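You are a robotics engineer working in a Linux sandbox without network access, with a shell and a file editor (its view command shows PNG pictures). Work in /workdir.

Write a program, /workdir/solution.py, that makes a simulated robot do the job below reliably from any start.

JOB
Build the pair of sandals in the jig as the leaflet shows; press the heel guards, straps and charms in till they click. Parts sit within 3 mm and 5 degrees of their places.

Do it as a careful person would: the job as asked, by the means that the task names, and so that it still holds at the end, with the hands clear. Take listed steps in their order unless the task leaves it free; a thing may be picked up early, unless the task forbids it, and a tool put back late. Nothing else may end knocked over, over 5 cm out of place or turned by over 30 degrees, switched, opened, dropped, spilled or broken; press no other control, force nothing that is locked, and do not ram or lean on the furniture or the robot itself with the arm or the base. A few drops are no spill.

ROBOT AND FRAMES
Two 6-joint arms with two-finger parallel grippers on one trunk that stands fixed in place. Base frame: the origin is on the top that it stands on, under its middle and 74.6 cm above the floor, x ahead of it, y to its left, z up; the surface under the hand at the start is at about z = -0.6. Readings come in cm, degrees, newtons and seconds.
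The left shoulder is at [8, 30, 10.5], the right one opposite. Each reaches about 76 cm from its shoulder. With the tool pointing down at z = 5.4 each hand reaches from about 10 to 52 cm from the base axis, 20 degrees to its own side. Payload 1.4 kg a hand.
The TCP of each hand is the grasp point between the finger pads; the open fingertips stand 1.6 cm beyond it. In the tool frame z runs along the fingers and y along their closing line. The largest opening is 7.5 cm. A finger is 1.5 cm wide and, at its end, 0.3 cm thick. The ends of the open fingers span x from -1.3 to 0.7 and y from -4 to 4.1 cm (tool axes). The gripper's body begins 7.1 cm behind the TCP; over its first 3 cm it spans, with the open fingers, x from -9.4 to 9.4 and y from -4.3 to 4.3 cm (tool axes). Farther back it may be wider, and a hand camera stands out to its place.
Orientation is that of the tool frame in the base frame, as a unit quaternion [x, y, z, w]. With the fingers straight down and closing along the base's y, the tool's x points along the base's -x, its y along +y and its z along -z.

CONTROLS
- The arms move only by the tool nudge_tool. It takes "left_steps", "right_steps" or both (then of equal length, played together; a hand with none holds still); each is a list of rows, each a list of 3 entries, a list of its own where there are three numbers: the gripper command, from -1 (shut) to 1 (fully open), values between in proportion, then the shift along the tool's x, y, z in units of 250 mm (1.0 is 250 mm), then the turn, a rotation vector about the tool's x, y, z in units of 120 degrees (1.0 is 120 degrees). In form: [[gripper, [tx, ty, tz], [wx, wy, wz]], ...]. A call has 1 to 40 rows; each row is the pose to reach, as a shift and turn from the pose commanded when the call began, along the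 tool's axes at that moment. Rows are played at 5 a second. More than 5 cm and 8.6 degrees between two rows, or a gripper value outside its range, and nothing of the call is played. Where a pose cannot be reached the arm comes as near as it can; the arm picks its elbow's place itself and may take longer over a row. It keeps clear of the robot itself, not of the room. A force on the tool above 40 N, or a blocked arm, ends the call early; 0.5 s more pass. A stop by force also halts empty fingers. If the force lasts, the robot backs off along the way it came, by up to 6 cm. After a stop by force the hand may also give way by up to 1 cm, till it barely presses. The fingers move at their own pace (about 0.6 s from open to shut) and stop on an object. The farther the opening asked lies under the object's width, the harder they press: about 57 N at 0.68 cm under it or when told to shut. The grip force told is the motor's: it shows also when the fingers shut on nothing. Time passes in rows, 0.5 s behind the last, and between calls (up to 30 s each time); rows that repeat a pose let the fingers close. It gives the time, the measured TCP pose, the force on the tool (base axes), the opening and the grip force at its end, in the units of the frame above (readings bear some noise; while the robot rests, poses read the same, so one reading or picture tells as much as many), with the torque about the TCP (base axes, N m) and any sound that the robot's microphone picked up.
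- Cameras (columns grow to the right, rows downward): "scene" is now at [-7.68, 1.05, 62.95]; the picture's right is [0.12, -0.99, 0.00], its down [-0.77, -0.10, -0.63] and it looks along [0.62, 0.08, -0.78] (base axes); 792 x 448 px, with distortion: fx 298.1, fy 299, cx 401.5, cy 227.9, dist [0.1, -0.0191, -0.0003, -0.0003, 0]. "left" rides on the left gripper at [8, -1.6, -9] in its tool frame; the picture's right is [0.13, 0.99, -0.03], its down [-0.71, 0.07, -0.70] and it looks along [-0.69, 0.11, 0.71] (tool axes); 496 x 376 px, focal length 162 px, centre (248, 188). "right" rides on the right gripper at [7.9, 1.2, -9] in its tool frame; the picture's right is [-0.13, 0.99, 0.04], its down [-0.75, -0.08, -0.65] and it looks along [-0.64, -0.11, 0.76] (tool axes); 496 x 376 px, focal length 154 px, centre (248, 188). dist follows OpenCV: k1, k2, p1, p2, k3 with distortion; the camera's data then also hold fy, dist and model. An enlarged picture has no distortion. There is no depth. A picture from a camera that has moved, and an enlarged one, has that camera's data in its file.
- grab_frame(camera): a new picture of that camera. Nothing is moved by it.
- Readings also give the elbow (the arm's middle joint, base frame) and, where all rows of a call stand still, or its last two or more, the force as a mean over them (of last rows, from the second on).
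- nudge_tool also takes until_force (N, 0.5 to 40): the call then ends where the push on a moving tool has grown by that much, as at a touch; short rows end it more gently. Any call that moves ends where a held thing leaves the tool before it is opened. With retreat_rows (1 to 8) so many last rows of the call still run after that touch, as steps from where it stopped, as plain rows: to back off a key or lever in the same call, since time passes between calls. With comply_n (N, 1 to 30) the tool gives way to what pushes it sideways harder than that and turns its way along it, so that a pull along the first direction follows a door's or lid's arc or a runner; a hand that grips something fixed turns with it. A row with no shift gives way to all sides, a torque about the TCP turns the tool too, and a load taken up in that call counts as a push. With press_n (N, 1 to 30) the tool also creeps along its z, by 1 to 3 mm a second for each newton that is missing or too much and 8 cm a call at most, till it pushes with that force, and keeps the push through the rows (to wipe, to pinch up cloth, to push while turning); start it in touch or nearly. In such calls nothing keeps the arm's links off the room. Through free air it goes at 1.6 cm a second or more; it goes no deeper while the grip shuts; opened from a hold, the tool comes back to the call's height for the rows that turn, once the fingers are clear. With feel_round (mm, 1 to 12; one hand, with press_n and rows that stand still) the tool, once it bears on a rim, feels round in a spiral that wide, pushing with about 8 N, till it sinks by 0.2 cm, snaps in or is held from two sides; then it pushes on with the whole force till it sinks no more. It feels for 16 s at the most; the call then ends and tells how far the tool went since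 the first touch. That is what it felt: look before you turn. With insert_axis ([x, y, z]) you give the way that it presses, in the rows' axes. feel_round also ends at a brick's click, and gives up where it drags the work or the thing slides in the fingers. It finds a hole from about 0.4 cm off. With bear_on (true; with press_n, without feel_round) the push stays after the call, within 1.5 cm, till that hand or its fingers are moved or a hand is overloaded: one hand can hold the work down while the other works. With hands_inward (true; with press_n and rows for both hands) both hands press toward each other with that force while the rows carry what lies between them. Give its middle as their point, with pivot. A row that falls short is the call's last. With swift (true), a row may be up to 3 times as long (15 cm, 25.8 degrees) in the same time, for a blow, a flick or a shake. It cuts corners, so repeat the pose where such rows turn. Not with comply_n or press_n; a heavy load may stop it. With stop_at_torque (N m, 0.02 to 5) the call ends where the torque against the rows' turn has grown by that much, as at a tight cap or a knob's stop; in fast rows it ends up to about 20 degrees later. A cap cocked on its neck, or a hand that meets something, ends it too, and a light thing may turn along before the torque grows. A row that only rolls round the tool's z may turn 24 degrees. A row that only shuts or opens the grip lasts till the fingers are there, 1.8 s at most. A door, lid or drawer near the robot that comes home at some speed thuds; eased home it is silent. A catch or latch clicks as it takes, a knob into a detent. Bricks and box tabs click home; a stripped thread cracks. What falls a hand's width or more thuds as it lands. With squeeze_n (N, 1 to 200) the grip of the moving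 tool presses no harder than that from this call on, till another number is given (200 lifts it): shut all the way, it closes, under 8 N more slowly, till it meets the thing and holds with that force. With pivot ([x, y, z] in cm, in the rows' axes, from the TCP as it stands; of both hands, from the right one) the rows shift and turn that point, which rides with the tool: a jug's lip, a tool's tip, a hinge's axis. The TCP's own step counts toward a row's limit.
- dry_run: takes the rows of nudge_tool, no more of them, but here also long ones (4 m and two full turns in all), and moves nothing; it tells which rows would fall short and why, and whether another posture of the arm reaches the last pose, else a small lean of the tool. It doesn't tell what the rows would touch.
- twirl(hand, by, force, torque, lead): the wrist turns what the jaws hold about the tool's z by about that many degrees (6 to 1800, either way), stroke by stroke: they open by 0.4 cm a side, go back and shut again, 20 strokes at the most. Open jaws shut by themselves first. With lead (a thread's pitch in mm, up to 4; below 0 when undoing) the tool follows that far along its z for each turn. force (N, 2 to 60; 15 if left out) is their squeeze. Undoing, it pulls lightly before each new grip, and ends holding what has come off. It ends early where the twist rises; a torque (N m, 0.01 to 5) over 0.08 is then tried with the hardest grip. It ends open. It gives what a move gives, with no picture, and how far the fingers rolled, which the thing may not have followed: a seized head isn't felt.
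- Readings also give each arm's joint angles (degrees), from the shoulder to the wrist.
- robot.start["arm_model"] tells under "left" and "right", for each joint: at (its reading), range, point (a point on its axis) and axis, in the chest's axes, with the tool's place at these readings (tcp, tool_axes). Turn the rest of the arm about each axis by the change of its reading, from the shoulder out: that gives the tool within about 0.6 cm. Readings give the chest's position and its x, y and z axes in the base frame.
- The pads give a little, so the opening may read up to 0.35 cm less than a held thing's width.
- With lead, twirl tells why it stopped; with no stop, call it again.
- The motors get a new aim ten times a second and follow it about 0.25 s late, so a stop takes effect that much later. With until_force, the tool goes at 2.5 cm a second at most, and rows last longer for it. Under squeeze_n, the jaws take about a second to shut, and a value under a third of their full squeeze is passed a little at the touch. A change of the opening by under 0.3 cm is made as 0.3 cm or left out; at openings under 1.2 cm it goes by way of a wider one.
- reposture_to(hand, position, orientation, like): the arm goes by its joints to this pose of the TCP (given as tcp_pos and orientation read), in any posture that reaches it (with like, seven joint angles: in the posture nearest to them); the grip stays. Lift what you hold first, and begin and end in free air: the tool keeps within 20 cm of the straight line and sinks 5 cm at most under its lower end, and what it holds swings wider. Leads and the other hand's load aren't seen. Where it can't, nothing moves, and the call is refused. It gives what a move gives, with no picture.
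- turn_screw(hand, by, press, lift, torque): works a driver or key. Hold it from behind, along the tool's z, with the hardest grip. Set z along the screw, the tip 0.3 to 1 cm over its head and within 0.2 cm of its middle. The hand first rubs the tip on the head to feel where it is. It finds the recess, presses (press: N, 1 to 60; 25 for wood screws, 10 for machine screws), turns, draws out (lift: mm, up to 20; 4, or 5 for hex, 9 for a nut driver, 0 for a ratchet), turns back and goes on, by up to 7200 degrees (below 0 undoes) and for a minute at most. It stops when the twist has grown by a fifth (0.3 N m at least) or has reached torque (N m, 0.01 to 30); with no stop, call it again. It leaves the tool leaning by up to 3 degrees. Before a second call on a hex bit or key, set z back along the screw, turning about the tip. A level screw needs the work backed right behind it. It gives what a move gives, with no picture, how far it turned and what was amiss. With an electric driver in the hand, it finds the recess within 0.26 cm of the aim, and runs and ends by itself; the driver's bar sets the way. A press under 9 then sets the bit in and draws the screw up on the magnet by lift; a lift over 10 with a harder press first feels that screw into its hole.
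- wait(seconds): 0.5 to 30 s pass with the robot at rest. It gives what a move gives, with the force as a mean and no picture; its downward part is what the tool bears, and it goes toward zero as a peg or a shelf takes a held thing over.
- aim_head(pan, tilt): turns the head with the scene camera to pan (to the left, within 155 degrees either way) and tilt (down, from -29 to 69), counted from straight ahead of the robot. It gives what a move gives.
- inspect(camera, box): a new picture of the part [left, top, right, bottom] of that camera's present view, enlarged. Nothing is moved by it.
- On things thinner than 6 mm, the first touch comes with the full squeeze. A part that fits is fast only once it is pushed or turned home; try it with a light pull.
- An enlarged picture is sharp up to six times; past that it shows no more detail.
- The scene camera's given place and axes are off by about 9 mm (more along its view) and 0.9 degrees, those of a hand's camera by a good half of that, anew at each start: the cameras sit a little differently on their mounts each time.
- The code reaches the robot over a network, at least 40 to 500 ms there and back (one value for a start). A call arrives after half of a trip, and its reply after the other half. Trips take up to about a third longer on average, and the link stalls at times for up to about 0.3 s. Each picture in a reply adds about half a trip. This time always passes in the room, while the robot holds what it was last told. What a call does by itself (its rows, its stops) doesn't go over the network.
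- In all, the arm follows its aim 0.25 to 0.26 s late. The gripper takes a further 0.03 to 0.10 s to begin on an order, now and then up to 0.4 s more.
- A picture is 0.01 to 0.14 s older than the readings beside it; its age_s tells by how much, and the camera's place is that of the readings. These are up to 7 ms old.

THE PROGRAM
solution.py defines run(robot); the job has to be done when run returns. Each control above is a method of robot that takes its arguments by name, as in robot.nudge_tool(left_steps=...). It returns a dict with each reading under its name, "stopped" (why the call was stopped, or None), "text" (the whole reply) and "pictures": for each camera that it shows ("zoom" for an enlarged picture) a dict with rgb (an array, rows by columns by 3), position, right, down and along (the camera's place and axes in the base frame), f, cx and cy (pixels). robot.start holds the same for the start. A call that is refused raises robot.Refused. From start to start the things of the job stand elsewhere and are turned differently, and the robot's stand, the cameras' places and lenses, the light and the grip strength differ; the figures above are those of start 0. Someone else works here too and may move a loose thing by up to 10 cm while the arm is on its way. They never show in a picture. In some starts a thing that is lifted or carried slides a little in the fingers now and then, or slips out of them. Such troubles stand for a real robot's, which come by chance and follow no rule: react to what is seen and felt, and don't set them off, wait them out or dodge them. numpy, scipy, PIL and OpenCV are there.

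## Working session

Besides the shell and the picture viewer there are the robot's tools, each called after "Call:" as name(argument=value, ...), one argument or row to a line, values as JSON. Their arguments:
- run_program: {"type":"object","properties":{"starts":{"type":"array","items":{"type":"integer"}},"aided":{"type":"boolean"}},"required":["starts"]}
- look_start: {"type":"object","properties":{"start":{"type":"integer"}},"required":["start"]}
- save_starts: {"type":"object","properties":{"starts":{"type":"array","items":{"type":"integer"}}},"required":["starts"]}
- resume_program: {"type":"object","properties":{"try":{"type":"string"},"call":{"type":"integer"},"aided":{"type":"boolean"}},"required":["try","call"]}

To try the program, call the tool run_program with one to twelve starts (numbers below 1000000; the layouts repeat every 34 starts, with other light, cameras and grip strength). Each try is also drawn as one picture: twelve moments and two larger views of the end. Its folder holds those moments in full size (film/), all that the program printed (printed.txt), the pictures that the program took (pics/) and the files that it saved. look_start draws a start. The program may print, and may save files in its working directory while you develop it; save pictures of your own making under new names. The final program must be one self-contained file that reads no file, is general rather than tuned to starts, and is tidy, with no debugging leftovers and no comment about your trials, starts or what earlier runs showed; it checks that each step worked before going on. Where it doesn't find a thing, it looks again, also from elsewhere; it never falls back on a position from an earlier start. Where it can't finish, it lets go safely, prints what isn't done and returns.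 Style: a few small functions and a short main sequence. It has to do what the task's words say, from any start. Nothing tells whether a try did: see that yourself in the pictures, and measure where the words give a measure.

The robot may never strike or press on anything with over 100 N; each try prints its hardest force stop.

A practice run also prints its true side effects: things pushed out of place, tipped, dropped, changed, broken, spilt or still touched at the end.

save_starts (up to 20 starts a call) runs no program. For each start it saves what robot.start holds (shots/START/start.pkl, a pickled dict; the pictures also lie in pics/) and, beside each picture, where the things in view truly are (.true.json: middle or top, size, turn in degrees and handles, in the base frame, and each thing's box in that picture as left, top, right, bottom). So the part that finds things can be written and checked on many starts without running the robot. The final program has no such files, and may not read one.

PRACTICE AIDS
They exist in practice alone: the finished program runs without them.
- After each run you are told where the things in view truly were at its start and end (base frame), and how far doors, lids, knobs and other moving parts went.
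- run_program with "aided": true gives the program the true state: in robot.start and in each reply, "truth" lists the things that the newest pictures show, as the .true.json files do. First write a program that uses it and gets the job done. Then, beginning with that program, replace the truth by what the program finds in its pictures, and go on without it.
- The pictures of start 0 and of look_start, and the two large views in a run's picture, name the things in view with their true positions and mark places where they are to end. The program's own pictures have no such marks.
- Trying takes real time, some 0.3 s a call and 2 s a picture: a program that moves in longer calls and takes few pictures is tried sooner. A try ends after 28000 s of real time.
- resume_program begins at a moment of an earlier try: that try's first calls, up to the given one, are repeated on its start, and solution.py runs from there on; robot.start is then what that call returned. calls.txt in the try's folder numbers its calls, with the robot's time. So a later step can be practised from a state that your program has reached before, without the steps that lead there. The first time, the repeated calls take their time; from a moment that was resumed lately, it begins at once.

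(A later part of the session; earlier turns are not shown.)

```bash
cd /workdir && cat src/3_vision.py src/4_arm.py
```

```text
# ------------------------------------------------------------------ fitting shapes to pictures

def camera_pose(picture):
    u, _, v = np.linalg.svd(np.array([picture['right'], picture['down'], picture['along']], float).T)
    return pose(picture['position'], u @ v)


class View:
    """A picture with the pose of its camera, and how light grey looks to that camera."""

    def __init__(self, picture, T, white=np.full(3, 150.)):
        self.rgb, self.T, self.white, self.blurs = picture['rgb'], T, white, {}
        self.focal = np.array([picture['f'], picture.get('fy') or picture['f']])
        self.centre = np.array([picture['cx'], picture['cy']]) - .5
        self.lens = np.zeros(2) if picture.get('dist') is None else picture['dist'][:2]
        self.size = np.array(self.rgb.shape[1::-1])

    def pixels(self, seen):
        """Pixels of points that are given in the camera's frame."""
        ray = seen[..., :2] / np.maximum(seen[..., 2:], 1e-3)
        if any(self.lens):
            r2 = np.minimum((ray * ray).sum(-1, keepdims=True), 3)
            ray = ray * (1 + self.lens[0] * r2 + self.lens[1] * r2 * r2)
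        return ray * self.focal + self.centre

    def project(self, points):
        return self.pixels(move(inv(self.T), points))

    def shows(self, pixels, border=0):
        return ((pixels >= border) & (pixels <= self.size - 1 - border)).all(-1)

    def cropped(self, point, size):
        left, top, right, bottom = zoom_box(self, point, size, 20)
        part = copy.copy(self)
        part.rgb, part.centre, part.blurs = self.rgb[top:bottom, left:right], self.centre - (left, top), {}
        part.size = np.array(part.rgb.shape[1::-1])
        return part

    def blurred(self, scale):
        if scale not in self.blurs:
            self.blurs[scale] = cv2.GaussianBlur(self.rgb.astype('f'), (0, 0), .7 * scale)
        return self.blurs[scale]


def zoom_box(view, point, size, least):
    """The pixels that hold the ball of this size around the point."""
    seen = move(inv(view.T), point)
    half = np.maximum(least, view.focal[0] * size / 2 * np.hypot(seen[:2], seen[2]) / max(seen[2], 3) ** 2)
    half = np.minimum(half, view.size / 2)
    middle = np.clip(view.project(point), half, view.size - half)
    return np.r_[middle - half, middle + half].round().astype(int).tolist()


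def hidden(points, triangles):
    """Which points lie behind the back faces among the triangles, seen from the origin."""
    volume = np.linalg.det(triangles)
    triangles, volume = triangles[volume > 1e-9], volume[volume > 1e-9].astype('f')
    a, b, c = (points.astype('f') @ np.cross(triangles[:, i - 1], triangles[:, i]).T.astype('f') for i in range(3))
    nearer = (1 - .04 / norm(points, axis=1)).astype('f')[:, None]
    return ((a >= 0) & (b >= 0) & (c >= 0) & ((a + b + c) * nearer > volume)).any(1)


Edges = namedtuple('Edges', 'index pixels normals outline weight')


def edges(mesh, T, view, blockers=None):
    """The edge samples in sight; on the outline, their normals point outward."""
    C = inv(view.T) @ T
    sight = unit(inv(C)[:3, 3] - mesh.points)
    front1, front2 = (mesh.face1 * sight).sum(1), (mesh.face2 * sight).sum(1)
    outline = (front1 * front2 < 0) & mesh.convex
    crease = mesh.sharp & (front1 > .05) & (front2 > .05)
    seen = move(C, mesh.points)
    pixels = view.pixels(seen)
    i = np.flatnonzero((outline | crease) & (mesh.weight > 0) & (seen[:, 2] > 2) & view.shows(pixels, 3))
    triangles = move(C, mesh.tri)
    if blockers is not None:
        triangles = np.r_[triangles, move(inv(view.T), blockers)]
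    i = i[~hidden(seen[i], triangles)]
    along = view.pixels(seen[i] + .01 * mesh.along[i] @ C[:3, :3].T) - pixels[i]
    length = np.minimum(1, 100 * norm(along, axis=1) * seen[i, 2] / view.focal[0])
    normals = unit(along)[:, ::-1] * (-1, 1) * np.where(front1[i] > 0, 1, -1)[:, None]
    return Edges(i, pixels[i], normals, outline[i], length * mesh.weight[i])


def scan(view, found, scale):
    """Offsets (pixels) and strengths of the picture's edges across each sample."""
    steps = np.arange(-9, 10) * scale
    across, along = found.normals[:, None, None], found.normals[:, None, None, ::-1] * (1, -1)
    grid = found.pixels[:, None, None] + across * steps[:, None, None] + along * scale * np.array([[-1.2], [0], [1.2]])
    colours = cv2.remap(view.blurred(scale), grid.astype('f').reshape(len(grid), -1, 2), None, cv2.INTER_LINEAR,
                        borderMode=cv2.BORDER_REPLICATE).reshape(len(grid), -1, 3, 3).mean(2)
    change = colours[:, 2:] - colours[:, :-2]
    contrast = np.sqrt((change.mean(2) ** 2 + 3 * change.var(2)) / (colours[:, 1:-1].mean(2) + 15))
    a, b, c = contrast[:, :-2], contrast[:, 1:-1], contrast[:, 2:]
    peak = (b > a) & (b >= c)
    offsets = steps[2:-2] + scale * peak * (c - a) / np.maximum(2 * (2 * b - a - c), 1e-6)
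    return offsets, peak * b * b / (b * b + .5)


def match_edges(mesh, T, view, found, offsets, strengths, width):
    """For each sample: how its pixel follows the pose, the miss to its likeliest edge, and that edge's worth."""
    points = move(T, mesh.points[found.index])
    seen = move(inv(view.T), points)
    pixels, normals = view.pixels(seen), found.normals
    misses = offsets - ((pixels - found.pixels) * normals).sum(1)[:, None]
    worths = strengths * np.exp(-.5 * (misses / width) ** 2)
    best = np.arange(len(points)), worths.argmax(1)
    slope = np.c_[normals * view.focal, -(normals * (pixels - view.centre)).sum(1)] / seen[:, 2:] @ view.T[:3, :3].T
    slopes = np.c_[slope, np.radians(np.cross(points - T[:3, 3], slope))]
    return np.c_[slopes, misses[best], worths[best], found.weight]


def fit(mesh, guess, views, spread, blockers=None, scales=(4, 2, 1, 1), axes=np.eye(3), start=None):
    """The pose near the guess at which the shape's edges lie on those in the views, and the share that do."""
    T = guess if start is None else start
    prior = np.kron(np.eye(2), axes.T) / np.array(spread)[:, None]
    prior = prior.T @ prior
    for scale in scales:
        scans = [(view, edges(mesh, T, view, blockers)) for view in views]
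        scans = [(view, found, *scan(view, found, scale)) for view, found in scans if len(found.index) > 5]
        if not scans:
            return T, 0.
        for width in scale * np.array([3, 2.2, 1.6, 1.2, .9, .7]):
            rows = np.vstack([match_edges(mesh, T, *s, width) for s in scans])
            slopes, (miss, worth, weight) = rows[:, :6], rows[:, 6:].T
            trusted = slopes.T * weight * worth / (worth + .15) / (4 * width * width)
            T = nudged(T, np.linalg.solve(prior + trusted @ slopes, trusted @ miss - prior @ gap(guess, T)))
    return T, weight @ worth / weight.sum()


def edge_field(image):
    """Each pixel's edge strength (0 to 1) and the doubled angle of its gradient, as a complex number."""
    image = image.astype('f')
    grey = image.mean(2, keepdims=True)
    image = grey + 1.7 * (image - grey)
    slope = (cv2.Sobel(image, -1, 1, 0) + 1j * cv2.Sobel(image, -1, 0, 1)) / 4
    field = (slope * slope).mean(2) / (grey[..., 0] + 15)
    return field / (abs(field) + 1)


# Hue (degrees), its tolerance and the range of saturation, after white balance
COLOURS = {'blue': (-153, 20, .3, 9), 'pink': (-15, 16, .25, .8), 'cream': (53, 14, .27, .62), 'orange': (32, 13, .5, 9),
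           'teal': (178, 18, .3, 9), 'yellow': (53, 12, .58, 9), 'green': (115, 25, .3, 9), 'red': (2, 15, .5, 9),
           'purple': (-88, 25, .22, 9), 'white': (0, 999, -1, .09), 'dark': (0, 999, -1, .25)}


def chroma(balanced):
    """Colour as a complex number: its angle is the hue, its length the saturation."""
    red, green, blue = np.moveaxis(np.log(balanced + .03), -1, 0)
    return red - (green + blue) / 2 + .866j * (green - blue)


def tint(balanced, colour):
    """How much each pixel looks like this colour, from 0 to 1."""
    hue, tolerance, least, most = COLOURS[colour]
    c = chroma(balanced)
    off = np.degrees(np.angle(c * np.exp(-1j * np.radians(hue)).astype('F')))
    inside = np.minimum(abs(c) - least, most - abs(c)) / .1 + .5
    level = balanced.max(-1)
    bright = {'white': level - .45, 'dark': np.minimum(.62 - level, 9 * level)}.get(colour, level - .08) / .15
    return (np.exp(-(off / tolerance) ** 4) * inside.clip(0, 1) * bright.clip(0, 1)).astype('f')


def evidence(image, white, colour, border):
    """Maps of how well an outline (16 directions) or a crease (8) would lie on each pixel."""
    image = cv2.GaussianBlur(image.astype('f'), (0, 0), .6)
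    field, shade = edge_field(image), tint(image / white.astype('f'), colour)
    ways = np.exp(2j * np.pi * np.arange(16) / 16).astype('F')
    creases = [abs(field) * ((field / (abs(field) + 1e-6) / way ** 2).real.clip(0, 1)) ** 2 for way in ways[:8]]
    outlines = []
    for k, way in enumerate(ways):
        inside, outside = (ndimage.shift(shade, (step * way.imag, step * way.real), order=1) for step in (1.8, -1.8))
        outlines.append(creases[k % 8] + inside * (1 - outside) - .6)
    maps = [cv2.GaussianBlur(m.astype('f'), (0, 0), .8) for m in outlines + [.6 * (c - .2) for c in creases]]
    return np.pad(maps, ((0, 0), (border, border), (border, border)))


def search(mesh, poses, view, reach, colour, blockers=None, detail=50):
    """Slides each pose across the view, by up to `reach` cm, to where it matches best: scores and poses."""
    depth = move(inv(view.T), move(poses[0], mesh.middle))[2]
    scale = min(1., detail * depth / (mesh.size * view.focal[0]))
    per_cm = scale * view.focal[0] / depth
    r = int(reach * per_cm) + 1
    small = cv2.resize(view.rgb, None, fx=scale, fy=scale, interpolation=cv2.INTER_AREA)
    windows = np.lib.stride_tricks.sliding_window_view(evidence(small, view.white, colour, r + 1), (2 * r + 1,) * 2, (1, 2))
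    scores, slid = [], []
    for T in poses:
        found = edges(mesh, T, view, blockers)
        x, y = ((found.pixels + .5) * scale + .5).round().astype(int).T
        way = np.round(np.arctan2(*found.normals.T[::-1]) * 8 / np.pi).astype(int)
        total = np.tensordot(found.weight.astype('f'), windows[np.where(found.outline, way % 16, 16 + way % 8), y, x], 1)
        dy, dx = np.unravel_index(total.argmax(), total.shape)
        scores.append(total.max() * mesh.step / (3 * mesh.size))
        slid.append(pose(view.T[:3, :2] @ (dx - r, dy - r) / per_cm) @ T)
    return np.array(scores), np.array(slid)


def best_pose(part, poses, view, reach, spread, tries=4, blockers=None):
    """The best fit among the poses that match best when slid across the view: its score and the pose."""
    scores, slid = search(part.mesh, poses, view, reach, part.colour, blockers)
    pixel = part.mesh.size * view.focal[0] / norm(slid[0, :3, 3] - view.T[:3, 3]) / 50
    scales = np.maximum(1, np.array([1.5, 1, .6, .3]) * pixel)
    fits = [fit(part.mesh, slid[i], [view], spread, blockers, scales) for i in np.argsort(-scores)[:tries]]
    fitted = np.array([T for T, _ in fits])
    scores = (search(part.mesh, fitted, view, 0, part.colour, blockers)[0] + [share for _, share in fits]) / 2
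    return scores.max(), fitted[scores.argmax()]


# ------------------------------------------------------------------ the arms

LINKS = [('z', (0, 0, 0)), ('y', (2, 0, 0)), ('y', (0, 0, 26.4)), ('y', (-6, 0, 24.5)), ('x', (0, 0, 7.4)), ('z', (0, 0, 0))]
TOOL = pose((4.4, 0, 16.63))
LIMITS = np.array([(-145, 145), (-88, 118), (2, 175), (-88, 88), (-88, 88), (-118, 118)])
FRICTION = np.array([.25, .7, -.55, .55, .55, .4])  # how far each joint trails its command, signed for dithering
STIFFNESS = np.array([2.44, 2.44, 2.44, .305, .305, .305])  # N cm per square degree
WIDEST, TIP = 7.5, 1.6
# A finger's cross-sections: z, back and front x, inner and outer y
FINGER = np.array([(TIP, -.5, .65, .005, .2), (-1.1, -3, .65, .08, .68), (-3, -5, .65, .2, 1.5), (-5.2, -8.5, .65, .28, 2.55)])


def chain(q):
    """Frames of the six joints and of the tool, in the arm's own frame."""
    frames = [np.eye(4)]
    for j, (axis, offset) in enumerate(LINKS):
        frames.append(frames[-1] @ pose(offset) @ turn(axis, q[..., j]))
    return np.stack(frames[1:] + [frames[-1] @ TOOL], -3)


def forward(q):
    return chain(q)[..., -1, :, :]


def inverse(T):
    """Joint angles for tool poses in the arm's own frame; NaN where out of reach."""
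    wrist = (T @ inv(TOOL))[..., :3, 3]
    q1 = np.arctan2(wrist[..., 1], wrist[..., 0])
    R = turn('z', -np.degrees(q1)) @ T
    pitch = (np.arctan2(R[..., 0, 2], R[..., 2, 2]) + np.pi / 4) % (2 * np.pi) - np.pi / 4
    x, z = norm(wrist[..., :2], axis=-1) - 2 - 7.4 * np.sin(pitch), wrist[..., 2] - 7.4 * np.cos(pitch)
    upper, fore = 26.4, np.hypot(6, 24.5)
    cos = (x * x + z * z - upper ** 2 - fore ** 2) / (2 * upper * fore)
    bend = np.arccos(np.where(abs(cos) < .97, cos, np.nan))
    q2 = np.arctan2(x, z) - np.arctan2(fore * np.sin(bend), upper + fore * np.cos(bend))
    q3 = bend + np.arctan2(6, 24.5)
    q5, q6 = -np.arcsin(np.clip(R[..., 1, 2], -1, 1)), np.arctan2(R[..., 1, 0], R[..., 1, 1])
    return np.degrees(np.stack([q1, q2, q3, pitch - q2 - q3, q5, q6], -1))


def leeway(q):
    """Degrees to the nearest joint limit."""
    return np.nan_to_num(np.minimum(q - LIMITS[:, 0], LIMITS[:, 1] - q).min(-1), nan=-99)


def jacobian(q):
    """How the tool shifts and turns with each joint."""
    places = forward(q + np.r_[np.zeros((1, 6)), .01 * np.eye(6)])
    return gap(places[0], places[1:]).T / .01


def gravity_loads(q):
    """Rough moments of the arm's weight about its joints."""
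    frames = chain(q)
    places, axes = frames[..., :6, :3, 3], np.stack([frames[..., j, :3, 'xyz'.index(a)] for j, (a, _) in enumerate(LINKS)], -2)
    masses = np.array([0, .6, 1.1, .75, .65, .8])
    centres = np.concatenate([places[..., :5, :], move(frames[..., 5, :, :], [(.5, 0, 7)])], -2)
    levers = np.einsum('jk,...kx->...jx', np.triu(np.ones((6, 6))) * masses, centres) - masses[::-1].cumsum()[::-1, None] * places
    return (np.cross(levers, (0, 0, -.1)) * axes).sum(-1)


def finger_rings(width, side):
    return [np.array([(x, side * (y + width / 2), z) for x, y in ((back, inner), (front, inner), (front, outer), (back, outer))])
            for z, back, front, inner, outer in FINGER]


def finger_triangles(width):
    return np.vstack([loft(*finger_rings(width, side)) for side in (-1, 1)])


def finger_points(width):
    """Points on both fingers, for one opening or many."""
    points = []
    for z in TIP - np.array([0, .25, .5, .8, 1.2, 1.8, 2.7, 3.6, 4.6, 5.7, 6.8]):
        back, front, inner, outer = (np.interp(-z, -FINGER[:, 0], column) for column in FINGER.T[1:])
        points += itertools.product(np.linspace(back, front, 5), (-outer, -inner, inner, outer), [z])
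    return points + np.sign(points) * (0, .5, 0) * np.asarray(width)[..., None, None]


class Arm:
    """One arm: what its motors read (`read`), where its joints truly are (`q`), and its moves."""

    # Calibration terms: base pose, camera mount, joint offsets, sag under gravity, backlash
    USUAL = np.array([[0] * 6, [0] * 6, [0] * 6, [0, .04, 0, .3, .3, 0], [-.18, -.02, 0, 0, -.02, -.07]])
    SPREAD = np.array([[1.5, 1.5, 1.5, 1, 1.5, 2], [.4, .4, .4, .5, .5, .5], [1e-3, 1, 1.5, 2, 2, 2],
                       [1e-3, .04, .08, .2, .2, .2], [.06, .03, .03, .03, .03, .05]])

    def __init__(self, robot, side, stand):
        self.robot, self.side, self.stand, self.other = robot, side, stand, None
        self.mounting = pose((6, 30 if side == 'left' else -30, 10.5))
        self.picture = robot.start['pictures'][side]
        self.given_base, self.given_mount = stand @ self.mounting, inv(self.tool_reading(robot.start)) @ inv(self.mounting) @ camera_pose(self.picture)
        self.sightings, self.touches, self.bias, self.opening, self.white = [], [], np.zeros(6), WIDEST, np.full(3, 150.)
        self.load, self.grasp = None, None
        self.use(self.USUAL)
        self.take_readings(robot.start)
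        self.synchronise()
        self.home = self.q

    def use(self, terms):
        self.terms, self.base = terms, nudged(self.given_base, terms[0])
        self.mount = self.given_mount @ nudged(np.eye(4), terms[1])

    def errors(self, read, drive=0.):
        return self.terms[2] + self.terms[3] * gravity_loads(read) + self.terms[4] * np.tanh(4 * drive)

    def tool_reading(self, reply):
        R = Rotation.from_quat(reply[self.side + '_orientation']).as_matrix()
        return inv(self.mounting) @ pose(reply[self.side + '_tcp_pos'], R)

    def take_readings(self, reply):
        """Blends the joint readings with the tool's finer position reading."""
        a, sign = reply[self.side + '_joint angles'], -1 if self.side == 'left' else 1
        read = np.array([sign * a[0], a[1], a[3], a[4], sign * (a[5] - 90), sign * a[6]])
        slopes, miss = jacobian(read), gap(forward(read), self.tool_reading(reply))
        trust = slopes.T / np.array([.015, .015, .015, .08, .08, .08]) ** 2
        self.read = read + np.linalg.solve(np.eye(6) / .04 ** 2 + trust @ slopes, trust @ miss)
        self.reply, self.width = reply, reply[self.side + '_grip_width']

    def synchronise(self):
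        """Commands the present pose outright, so that the next rows start from a known command."""
        self.command = self.read
        for back in (0, .5, 2):
            target = self.read.clip(LIMITS[:, 0] + back, LIMITS[:, 1] - back) - (0, 0, back, 0, 0, 0)
            T = self.mounting @ forward(target)
            try:
                self.take_readings(self.robot.reposture_to(
                    hand=self.side, position=T[:3, 3].tolist(), like=self.reply[self.side + '_joint angles'],
                    orientation=Rotation.from_matrix(T[:3, :3]).as_quat().tolist()))
            except self.robot.Refused:
                continue
            self.command = target
            return

    @property
    def q(self):
        return self.read + self.errors(self.read, self.command - self.read)

    @property
    def tool(self):
        return self.place(self.q)

    def place(self, q):
        return self.base @ forward(q)

    def joints(self, T):
        return inverse(inv(self.base) @ T)

    def leeway(self, q):
        return leeway(q - self.terms[2])

    def calibrate(self):
        """Fits the arm's errors to all sightings of the jig and to the heights that the fingertips touched."""
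        read, drive, seen = (np.array(column) for column in zip(*self.sightings))

        def misses(x):
            self.use(x.reshape(5, 6) * self.SPREAD + self.USUAL)
            placed = self.place(read + self.errors(read, drive)) @ self.mount @ seen
            felt = [move(self.place(at + self.errors(at)), finger_points(0))[:, 2].min() - height for at, height in self.touches]
            return np.r_[(gap(np.eye(4), placed) / [.05, .05, .05, .12, .12, .12]).ravel(), np.array(felt) / .015, x]
        best = least_squares(misses, ((self.terms - self.USUAL) / self.SPREAD).ravel(), loss='soft_l1', f_scale=2.5, max_nfev=20)
        misses(best.x)
        return best.fun[:6 * len(read)].reshape(-1, 6)  # DEV

    def rows(self, commands):
        steps = inv(forward(self.command)) @ forward(commands)
        return {self.side + '_steps': [[self.opening / 3.75 - 1, (s[:3, 3] / 25).tolist(), (w / 120).tolist()] for s, w in zip(steps, angles(steps))]}

    def play(self, commands, **options):
        for first in range(0, len(commands), 24):
            part = np.array(commands[first:first + 24])
            self.take_readings(self.robot.nudge_tool(**self.rows(part), **options))
            self.command = part[-1]
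            if self.reply['stopped'] or 'short' in self.reply['text']:
                why = self.reply['stopped'] or 'the arm fell short'
                log('STOP', self.reply['stopped'], self.reply['text'][-260:].replace('\n', ' '), self.read, part[-1])  # DEV
                self.synchronise()
                raise Trouble(why)

    def commands(self, path):
        return path - self.errors(path - self.terms[2]) + self.bias

    def shake(self, path, strengths, extra=0., **options):
        """Follows the tool poses while all joints shake, by so many times their friction, and then stands still."""
        q = self.joints(path)
        if self.leeway(q).min() < 0:
            raise Trouble('the %s arm cannot reach there' % self.side)
        commands = self.commands(q) + extra
        shakes = np.outer(strengths * (-1) ** np.arange(len(path)), FRICTION)
        self.play(np.vstack([commands + shakes, commands[-1:]]), **options)

    def glide(self, goal, settle=0, stride=.8):
        """Moves the tool straight to the goal; a fading shake of `settle` rows more takes out the joints' friction."""
        start = self.tool
        step = gap(start, goal)
        count = int(max(norm(step[:3]), norm(step[3:]) / 3) / stride) + 2
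        shares = np.r_[np.linspace(0, 1, count + 1)[1:], np.ones(settle)]
        self.shake(np.array([nudged(start, share * step) for share in shares]), np.r_[np.full(count, 2.5), np.linspace(2.8, 1, settle)])

    def settle(self, goal, tolerance, points=((0, 0, TIP),)):
        """Glides to the goal till these points of the tool lie within the tolerance of their places."""
        for _ in range(4):
            self.glide(goal, 10)
            self.bias += .25 * (self.joints(goal) - self.q).clip(-.4, .4)
            miss = norm(move(self.tool, points) - move(goal, points), axis=1).max()
            log('  settle', miss, gap(goal, self.tool))  # DEV
            if miss < tolerance:
                break
        return miss

    def rise(self, height):
        """Goes straight up, as far as the arm can."""
        goals = pose(np.outer(np.linspace(height, .2, 8), (0, 0, 1))) @ self.tool
        self.glide(goals[np.argmax(self.leeway(self.joints(goals)) > 1)], 1, .5)

    def stir(self, T, reach, twist):
        """Circles round the pose, shaking, and turns to and fro about the vertical."""
        phase = np.linspace(0, 1, 22)
        size, way = abs(np.sin(np.pi * phase)) ** .5, np.exp(4j * np.pi * phase)
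        steps = np.c_[reach * way.real, reach * way.imag, np.zeros((22, 3)), twist * np.sin(6 * np.pi * phase)] * size[:, None]
        self.shake(np.array([nudged(T, step) for step in steps]), np.full(22, 2.8))

    def heard(self, sound):
        return sound in self.reply['text'].lower()

    def push(self, T, point, forces):
        """Presses a point that rides with the tool straight down, with these forces one after the other."""
        force = self.base[2, :3] * -1
        lever = self.base[:3, :3].T @ (point - T[:3, 3])
        give = jacobian(self.joints(T)).T @ np.r_[force, np.radians(np.cross(lever, force))] / STIFFNESS
        self.shake(np.array([T] * len(forces)), np.full(len(forces), 2.), np.outer(forces, give))

    def grip(self, opening, squeeze=200):
        self.opening = np.clip(opening, 0, WIDEST)
        self.play([self.command] * 3, squeeze_n=squeeze)

    def view(self, point, size):
        """An enlarged picture of the ball of this size around the point."""
        camera = self.tool @ self.mount
        reply = self.robot.inspect(camera=self.side, box=zoom_box(View(self.picture, camera), point, size, 31))
        LAST[:] = reply, self  # DEV
        return View(reply['pictures']['zoom'], camera, self.white)
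```

```bash
cd /workdir && cat src/5_survey.py src/6_moves.py
```

```text
# ------------------------------------------------------------------ maps of the table

TABLE = np.array([(-60, -43), (60, 37)])  # its corners; walls stand at its left and far edges


class Chart:
    """A regular grid over part of the table; rows run along y."""

    def __init__(self, low, high, step):
        self.low, self.step = np.asarray(low, float), step
        self.shape = tuple(np.round((np.asarray(high) - low) / step).astype(int)[::-1] + 1)

    def cells(self, points):
        return (np.asarray(points)[..., :2] - self.low) / self.step

    def points(self, height=0.):
        y, x = np.indices(self.shape, 'f')
        return np.dstack([x * self.step + self.low[0], y * self.step + self.low[1], np.full_like(x, height)])

    def lookup(self, image, points):
        x, y = np.moveaxis(np.nan_to_num(self.cells(points)).round().astype(int), -1, 0)
        return image[y.clip(0, self.shape[0] - 1), x.clip(0, self.shape[1] - 1)]

    def paint(self, image, outline, value):
        cv2.fillPoly(image, [np.round(self.cells(outline) * 16).astype('int32')], float(value), shift=4)


def stitch(tiles, focal=1200):
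    """One large picture from enlarged ones that share their camera."""
    corners = np.array([(np.array([(0, 0), t['rgb'].shape[1::-1]]) - (t['cx'], t['cy'])) * focal / t['f'] for t in tiles])
    low = corners.min((0, 1))
    size = (corners.max((0, 1)) - low).astype(int).tolist()
    rgb = np.zeros((*size[::-1], 3), 'uint8')
    for tile, (first, _) in zip(tiles, corners):
        zoom = focal / tile['f']
        cv2.warpAffine(tile['rgb'], np.c_[zoom * np.eye(2), first - low + (zoom - 1) / 2], size, rgb, borderMode=cv2.BORDER_TRANSPARENT)
    return dict(tiles[0], rgb=rgb, f=focal, cx=-low[0], cy=-low[1])


def from_above(view, chart, height):
    """What the view shows on the level plane at this height, and where it shows anything."""
    pixels = view.project(chart.points(height)).astype('f')
    image = cv2.remap(view.rgb, pixels, None, cv2.INTER_LINEAR)
    return image.astype('f'), view.shows(pixels) & image.any(-1)


def match_outlines(view, chart, height, outlines, turns):
    """For each cell: how well level outlines at this height, centred there, lie on edges, and at which turn."""
    image, shown = from_above(view, chart, height)
    field = edge_field(cv2.GaussianBlur(image, (0, 0), .6)) * ndimage.binary_erosion(shown, iterations=3)
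    shape = [fft.next_fast_len(n + int(16 / chart.step)) for n in chart.shape]
    spectrum = fft.fft2(ndimage.gaussian_filter(field, .8).astype('F'), shape)
    corners = [o @ (1, 1j) for o in outlines]
    sides = [(a, b - a, int(abs(b - a) / chart.step * 2) + 1) for c in corners for a, b in zip(c, np.roll(c, -1))]
    samples = np.concatenate([a + span * (np.arange(n) + .5) / n for a, span, n in sides]) / chart.step
    normals = np.concatenate([np.full(n, -span ** 2 / abs(span) / n) for _, span, n in sides])
    best, best_turn = np.full(chart.shape, -1, 'f'), np.zeros(chart.shape, 'f')
    for angle in turns:
        way, template = np.exp(1j * np.radians(angle)), np.zeros(shape, 'F')
        at = samples * way
        np.add.at(template, (at.imag.round().astype(int), at.real.round().astype(int)), normals * way ** 2 / abs(normals).sum())
        score = fft.ifft2(spectrum * fft.fft2(template).conj()).real[:chart.shape[0], :chart.shape[1]]
        best_turn[score > best] = angle
        best = np.maximum(best, score)
    return best, best_turn


def peaks(chart, height, score, turns, count, apart):
    """The best matches that lie this far apart, as (score, pose)."""
    score, found = score.copy(), []
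    for _ in range(count):
        y, x = np.unravel_index(score.argmax(), score.shape)
        found.append((score[y, x], pose((*(chart.low + chart.step * np.array([x, y])), height)) @ turn('z', turns[y, x])))
        cv2.circle(score, (int(x), int(y)), int(apart / chart.step), -1, -1)
    return found


def find_jig(view):
    """The jig's pose in the frame that the view's camera is given in."""
    chart = Chart((10, -50), (66, 50), .35)
    fits = match_outlines(view, chart, .5, [PLATE, *POCKETS], np.arange(-150, -29, 3))
    score, T = peaks(chart, .5 - JIG_TOP, *fits, 1, 1)[0]
    return T, score


PLAN = Chart(*TABLE, .16)


def silhouette(view, points, height=.6):
    """Mask, on the plan of the table at this height, of what these points' hull hides in the view."""
    eye = view.T[:3, 3]
    flat = eye + (points - eye) * (eye[2] - height) / np.maximum(eye[2] - points[:, 2:], 1)
    mask = np.zeros(PLAN.shape, 'uint8')
    PLAN.paint(mask, cv2.convexHull(flat[:, :2].astype('f'))[:, 0], 1)
    return cv2.dilate(mask, np.ones((5, 5), 'uint8')) > 0


def not_table(balanced, shown):
    """Mask of the plan's cells that do not have the table's colour."""
    soft = cv2.GaussianBlur(balanced, (0, 0), 1.2)
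    colour, level = chroma(soft), soft.mean(-1)
    sample = shown & (abs(colour) > .07) & (level > .5)
    usual = np.median(colour.real[sample]) + 1j * np.median(colour.imag[sample])
    plain = (abs(colour - usual) < .05 + .2 * abs(usual)) & (level > .4 * np.median(level[sample]))
    return ndimage.binary_opening(shown & ~plain, iterations=2)


def thick_parts(mask, radius):
    """The portion of a mask on the plan that discs of this radius can cover."""
    core = ndimage.distance_transform_edt(mask) * PLAN.step > radius
    return ndimage.distance_transform_edt(~core) * PLAN.step < radius + .5 if core.any() else core


def likely_spots(part, balanced, allowed):
    """Points on the plan where a patch of the part's size and colour shows."""
    shade, sigma = tint(balanced, part.colour), part.mesh.size / 5 / PLAN.step
    if part.colour == 'white':
        field = edge_field(150 * cv2.GaussianBlur(balanced, (0, 0), .6)) * allowed
        busy = ndimage.gaussian_filter(abs(field), sigma) - abs(ndimage.gaussian_filter(field, sigma))
        likeness = 3 * busy * cv2.GaussianBlur(shade * allowed, (0, 0), sigma / 2)
    else:
        likeness = cv2.GaussianBlur(shade * allowed, (0, 0), sigma) - .8 * cv2.blur(shade, (int(7 * sigma),) * 2) * (part.kind != 'rack')
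    spots = peaks(PLAN, .6, likeness, 0 * likeness, 8, part.mesh.size / 2)
    return [T[:3, 3] for score, T in spots if score > max(.05, .3 * spots[0][0])]


def outline_poses(part, view, allowed):
    """For each good match of a long flat part's outline: both ways round that it may lie."""
    top, bottom = part.mesh.hull[:, 2].max(), part.mesh.hull[:, 2].min()
    chart = Chart(*TABLE, .3)
    score, turns = match_outlines(view, chart, top - bottom, part.outlines, np.arange(0, 360, 5))
    spots = peaks(chart, -bottom, score * PLAN.lookup(allowed, chart.points()), turns, 6, 5)
    return [T @ turn('z', [-2, 0, 2, 178, 180, 182]) for _, T in spots]


def lowered(mesh, T, eye, support):
    """The pose, slid along the line of sight till the shape rests on the support's height."""
    sight = unit(move(T, mesh.middle) - eye)
    steps = np.arange(-6, 6, .02)[:, None] * sight
    clearance = move(T, mesh.hull)[:, 2].min() + steps[:, 2] - Room.chart.lookup(support, move(T, mesh.middle) + steps)
    return pose(steps[np.argmax(clearance <= 0)]) @ T if clearance.min() <= 0 else T


def matches(part, view, pose_sets, support, reach):
    """Score and pose of the best fit from each set of poses."""
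    found = []
    for poses in pose_sets:
        middle = move(poses[0], part.mesh.middle)
        if all(norm((middle - place)[:2]) > 2 for place in part.wrong_places):
            poses = np.array([lowered(part.mesh, T, view.T[:3, 3], support) for T in poses])
            found.append(best_pose(part, poses, view.cropped(middle, 1.7 * part.mesh.size + 1), reach, (.5, .5, .1, 2, 2, 10), 2))
    return [(score, T) for score, T in found if score > .4]


def best_assignment(group, options):
    """One pose or None for each of these like parts, no two in the same place."""
    def worth(choice):
        places = [move(T, part.mesh.middle) for part, (_, T) in zip(group, choice) if T is not None]
        apart = all(norm(a - b) > 2.5 for a, b in itertools.combinations(places, 2))
        return sum(score for score, _ in choice) * apart
    return [T for _, T in max(itertools.product(*(found + [(.1, None)] for found in options)), key=worth)]


def find_parts(view, wanted, known, ground, covered):
    """Looks for the wanted parts, the large ones first. Returns the mask of other things on the table."""
    image, shown = from_above(view, PLAN, .6)
    balanced, heights, known = image / view.white.astype('f'), ground.copy(), list(known)
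    shapes = [silhouette(view, move(thing.T, thing.mesh.hull)) for thing in known]
    foreign = not_table(balanced, shown) & ~covered
    for thing in known:
        stamp(heights, thing.mesh, thing.T)

    def kin(part):
        return -round(part.mesh.size), part.kind, part.colour

    def clutter():
        return ndimage.binary_fill_holes(foreign & ~np.any(shapes, 0))
    for _, group in itertools.groupby(sorted(wanted, key=kin), kin):
        group = list(group)
        part = group[0]
        allowed = shown & ~thick_parts(clutter(), 2.4 if part.mesh.size < 5 else 6)
        allowed &= ~np.any([shape & (thing.colour == part.colour) for thing, shape in zip(known, shapes)], 0)
        if part.outlines is None:
            spots = likely_spots(part, balanced, allowed & ~(covered & (part.colour in ('white', 'dark'))))
            sets, reach = [part.poses_at(spot, 8 + 30 / part.mesh.size) for spot in spots], .3 * part.mesh.size
        else:
            sets, reach = outline_poses(part, view, allowed & ~shapes[0]), .5
        support = heights if part.outlines is None and part.kind != 'rack' else 0 * heights
        options = [matches(one, view, sets, support, reach) for one in group]
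        log('options', part.name, [[round(float(s), 2) for s, _ in o] for o in options])  # DEV
        for one, T in zip(group, best_assignment(group, options)):
            one.T, one.seen_closely = T, False
            if T is not None:
                known.append(one)
                shapes.append(silhouette(view, move(T, one.mesh.hull)))
                stamp(heights, one.mesh, T)
    return clutter(), covered | ~shown


def clutter_heights(clutter):
    """Guesses the height of unknown things from their breadth; the broadest is the leaflet, which leans back."""
    inner = np.pad(clutter[6:-6, 6:-6], 6)
    labels, count = ndimage.label(ndimage.binary_opening(inner, iterations=3))
    radii = PLAN.step * np.array([0, *ndimage.maximum(ndimage.distance_transform_edt(labels), labels, np.arange(count) + 1)])
    leaflet = np.isin(labels, np.flatnonzero(np.bincount(labels.ravel()) * PLAN.step ** 2 > 400)) & (labels > 0)
    heights = np.where(radii > 2.2, 10, 1.5 * radii)[labels]
    slope = 2 + 1.3 * PLAN.step * np.maximum.accumulate(leaflet).cumsum(0)
    return np.where(slope > 2, slope, heights).astype('f')


# ------------------------------------------------------------------ keeping clear

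def box(low, high, step):
    """Points on a box's faces."""
    sides = [np.linspace(a, b, int((b - a) / step) + 2) for a, b in zip(low, high)]
    grid = np.stack(np.meshgrid(*sides), -1).reshape(-1, 3)
    return grid[((grid == low) | (grid == high)).any(1)]


BODY = np.vstack([box((-9.4, -4.6, -11), (1.5, 4.6, -7.1), 1.6), box((1.5, -3.3, -11), (9.6, 3.3, -7.3), 1.6),
                  box((-8.5, -4, -20), (0, 4, -11), 3)])
BODY_CORNERS = np.vstack([box((-9.4, -4.6, -11), (9.6, 4.6, -7.1), 6), box((-8.5, -4, -20), (0, 4, -19), 9)])
BASE_PLATE = rounded(9, 22, .2)


def bones(arm, q):
    """Points along the arm's links, from the shoulder to the hand."""
    frames = arm.base @ chain(q)
    local = {1: [(0, 0, 0), (0, 0, 9), (0, 0, 18)], 2: [(0, 0, 0), (-6, 0, 3), (-6, 0, 10), (-6, 0, 17)], 3: [(0, 0, 0)], 5: [(0, 0, 0)]}
    return np.concatenate([move(frames[..., j, :, :], points) for j, points in local.items()], -2)


class Room:
    """The height of all that stands on the table, widened for fingers, hands and links."""
    chart = Chart((-72, -60), (72, 48), .2)

    def __init__(self, heights):
        self.fine = cv2.dilate(heights, cv2.getStructuringElement(cv2.MORPH_CROSS, (3, 3)))
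        self.wide = cv2.dilate(heights, cv2.getStructuringElement(cv2.MORPH_ELLIPSE, (9, 9)))
        self.vast = cv2.dilate(heights, np.ones((51, 51), 'uint8'))

    def headroom(self, heights, points):
        return (points[..., 2] - self.chart.lookup(heights, points)).min(-1)

    def in_sight(self, eye, point):
        """Whether nothing but the point's close surroundings hides it."""
        ray = point + unit(eye - point)[..., None, :] * np.arange(1.5, 12, .4)[:, None]
        return self.headroom(self.fine, ray) > 0


def stamp(heights, mesh, T):
    """Raises the height map by a shape."""
    triangles = move(T, mesh.tri)
    triangles = triangles[np.cross(triangles[:, 1] - triangles[:, 0], triangles[:, 2] - triangles[:, 0])[:, 2] > 1e-5]
    low = np.maximum(Room.chart.cells(triangles.min((0, 1))).astype(int) - 1, 0)
    area = heights[low[1]:low[1] + int(5 * mesh.size) + 4, low[0]:low[0] + int(5 * mesh.size) + 4]
    layer, tops = np.zeros_like(area), triangles[..., 2].max(1)
    for k in np.argsort(tops) if area.size else []:
        Room.chart.paint(layer, triangles[k, :, :2] - low * Room.chart.step, tops[k])
    for floor in mesh.floors:
        Room.chart.paint(layer, move(T, floor)[:, :2] - low * Room.chart.step, move(T, floor)[:, 2].max())
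    np.maximum(area, layer, out=area)


def bare_table(stand):
    """Height map of the walls, the jig and the arms' base plates."""
    x, y, _ = np.moveaxis(Room.chart.points(), -1, 0)
    heights = np.where((x < TABLE[0, 0] - 4) | (y > TABLE[1, 1]), 99, 0).astype('f')
    for outline, height in [(PLATE, JIG_TOP), *((pocket, POCKET_FLOOR) for pocket in POCKETS)]:
        Room.chart.paint(heights, outline, height)
    for y in (-30, 30):
        Room.chart.paint(heights, move(stand, ring(BASE_PLATE + (6, y), 0)), 1.5)
    Room.chart.paint(heights, move(stand, ring(circle(6), 0)), 3)
    return heights


def arm_is_clear(arm, q, room):
    """Whether the links clear the room, and the arm clears the trunk, the other arm and its own shoulder."""
    links, hand = bones(arm, q), move(arm.place(q), BODY_CORNERS)
    pole = move(arm.stand, np.linspace((0, 0, 0), (-7, 0, 60), 13))
    others = np.vstack([pole, bones(arm.other, arm.other.home), move(arm.other.place(arm.other.home), [(-4, 0, -10), (4, 0, -10), (0, 0, -2)])])

    def distance(a, b):
        return norm(a[..., None, :] - b[..., None, :, :], axis=-1).min((-1, -2))
    wrist = move(inv(arm.base), links[..., -1:, :])[..., 0, :2]
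    return ((arm.leeway(q) > 1) & (room.headroom(room.vast, links[..., 1:, :]) > 4.5) & (norm(wrist, axis=-1) > 6)
            & (distance(links, others) > 11) & (distance(hand, others) > 7) & (distance(hand, links[..., :2, :]) > 6.5)
            & (distance(hand, move(arm.base, [(0, 0, -8), (0, 0, -4)])) > 7))


def joint_path(postures, stride):
    """Postures from the first through all others, so spaced that the tool moves at most `stride` cm between them."""
    path = [postures[:1]]
    for a, b in zip(postures, postures[1:]):
        T = forward(np.linspace(a, b, 21))
        fastest = max(norm(gap(T[:-1], T[1:]).reshape(-1, 2, 3) / [[1], [1.8]], axis=2).max(), abs(b - a).max() / 50)
        path.append(np.linspace(a, b, int(np.ceil(20 * fastest / stride)) + 1)[1:])
    return np.vstack(path)


def detours(start, goal):
    """Postures by which a route might lead, the shortest ways first."""
    def vias(q):
        tucked = [np.array([q[0], *middle, 0, q[5]]) for middle in ((-10, 110, 75), (-15, 85, 80))]
        return [[q - (0, back, 0, 0, 0, 0)] for back in (0, 5, 10, 16, 24)] + [[t] for t in tucked] + [[q - (0, 6, 0, 0, 0, 0), t] for t in tucked]
    ways = [np.array([start, *a, *b[::-1], goal]) for a in vias(start) for b in vias(goal)]
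    yield from sorted(ways, key=lambda way: norm(np.diff(way, axis=0) * (1, 1, .8, .5, .4, .3), axis=1).sum())
    for _ in range(150):
        yield np.array([start, *(np.array([start, goal]) + RANDOM.normal((0, -10, 0, -5, 0, 0), 14, (2, 6))), goal])


def plan_route(arm, goal, room, load=np.zeros((0, 3))):
    """A joint path on which the hand and its load gain height quickly and pass well over everything."""
    points = np.vstack([BODY, finger_points(max(arm.width, arm.opening))[::3], load])
    for way in detours(arm.q, goal):
        path = joint_path(way, 1.2)
        T = arm.place(path)
        travelled = np.r_[0, norm(np.diff(T[:, :2, 3], axis=0), axis=1).cumsum()]
        free = room.headroom(room.wide, move(T, points))
        needed = np.minimum(2.5, np.minimum(free[0] + .4 * travelled, free[-1] + .4 * (travelled[-1] - travelled)))
        clear = arm_is_clear(arm, path, room)
        if (free > np.minimum(needed, 2.8) - .3).all() and clear[clear.argmax():].all() and clear[:8].any():
            return way
    raise Trouble('no clear way for the %s arm' % arm.side)


def travel(arm, goal, room, load=np.zeros((0, 3))):
    way = plan_route(arm, goal, room, load)
    path = joint_path(np.vstack([arm.command, arm.commands(way[1:])]), 3.2 if len(load) else 4.3)
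    arm.play(np.vstack([path[1:], path[-1:]]))


def park(arm, room, swing=0):
    """Raises the arm out of the scene camera's view and the other arm's way."""
    for turned, shoulder in itertools.product((swing, swing - 20, swing + 20), (-30, -18, -5, 5)):
        q = np.array([turned, shoulder, 55 - .8 * shoulder, 75, 0, 0])
        if arm_is_clear(arm, q, room) and room.headroom(room.wide, move(arm.place(q), np.vstack([BODY, (0, 0, TIP)]))) > 2:
            arm.home = q
            return travel(arm, q, room) if abs(arm.q - q).max() > 5 else None
    raise Trouble('no room to park the %s arm' % arm.side)


def natural(arm, point, lean, twist):
    """Tool orientations at a point: leaning outward from the arm's base, and twisted about the tool's axis."""
    radial = point - arm.base[:3, 3]
    return turn('z', np.degrees(np.arctan2(radial[1], radial[0]))) @ turn('y', 180. - lean) @ turn('z', twist)


def viewpoints(arm, point, size, room):
    """Postures from which the hand's camera sees the point well, with their costs."""
    spots = np.array([(1.5, 0, 7), (3, 0, 10), (-3, 0, 9), (-6, 0, 14)]) * (1, 1, 1 + size / 50)
    lean, twist, spot = (a.ravel() for a in np.meshgrid(np.arange(0, 46, 15.), np.arange(-90, 91, 30.), np.arange(4)))
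    R = natural(arm, point, lean, twist)
    T = pose(point - (R[:, :3, :3] @ spots[spot, :, None])[..., 0], R)
    q = arm.joints(T)
    good = arm.leeway(q) > 3
    T, q, cost = T[good], q[good], (lean / 20 + abs(twist) / 90 + spot)[good]
    good = arm_is_clear(arm, q, room) & (room.headroom(room.wide, move(T, np.vstack([BODY, finger_points(WIDEST)]))) > 1.5)
    return q[good], (cost + 4 * ~room.in_sight((T @ arm.mount)[:, :3, 3], point))[good]
```

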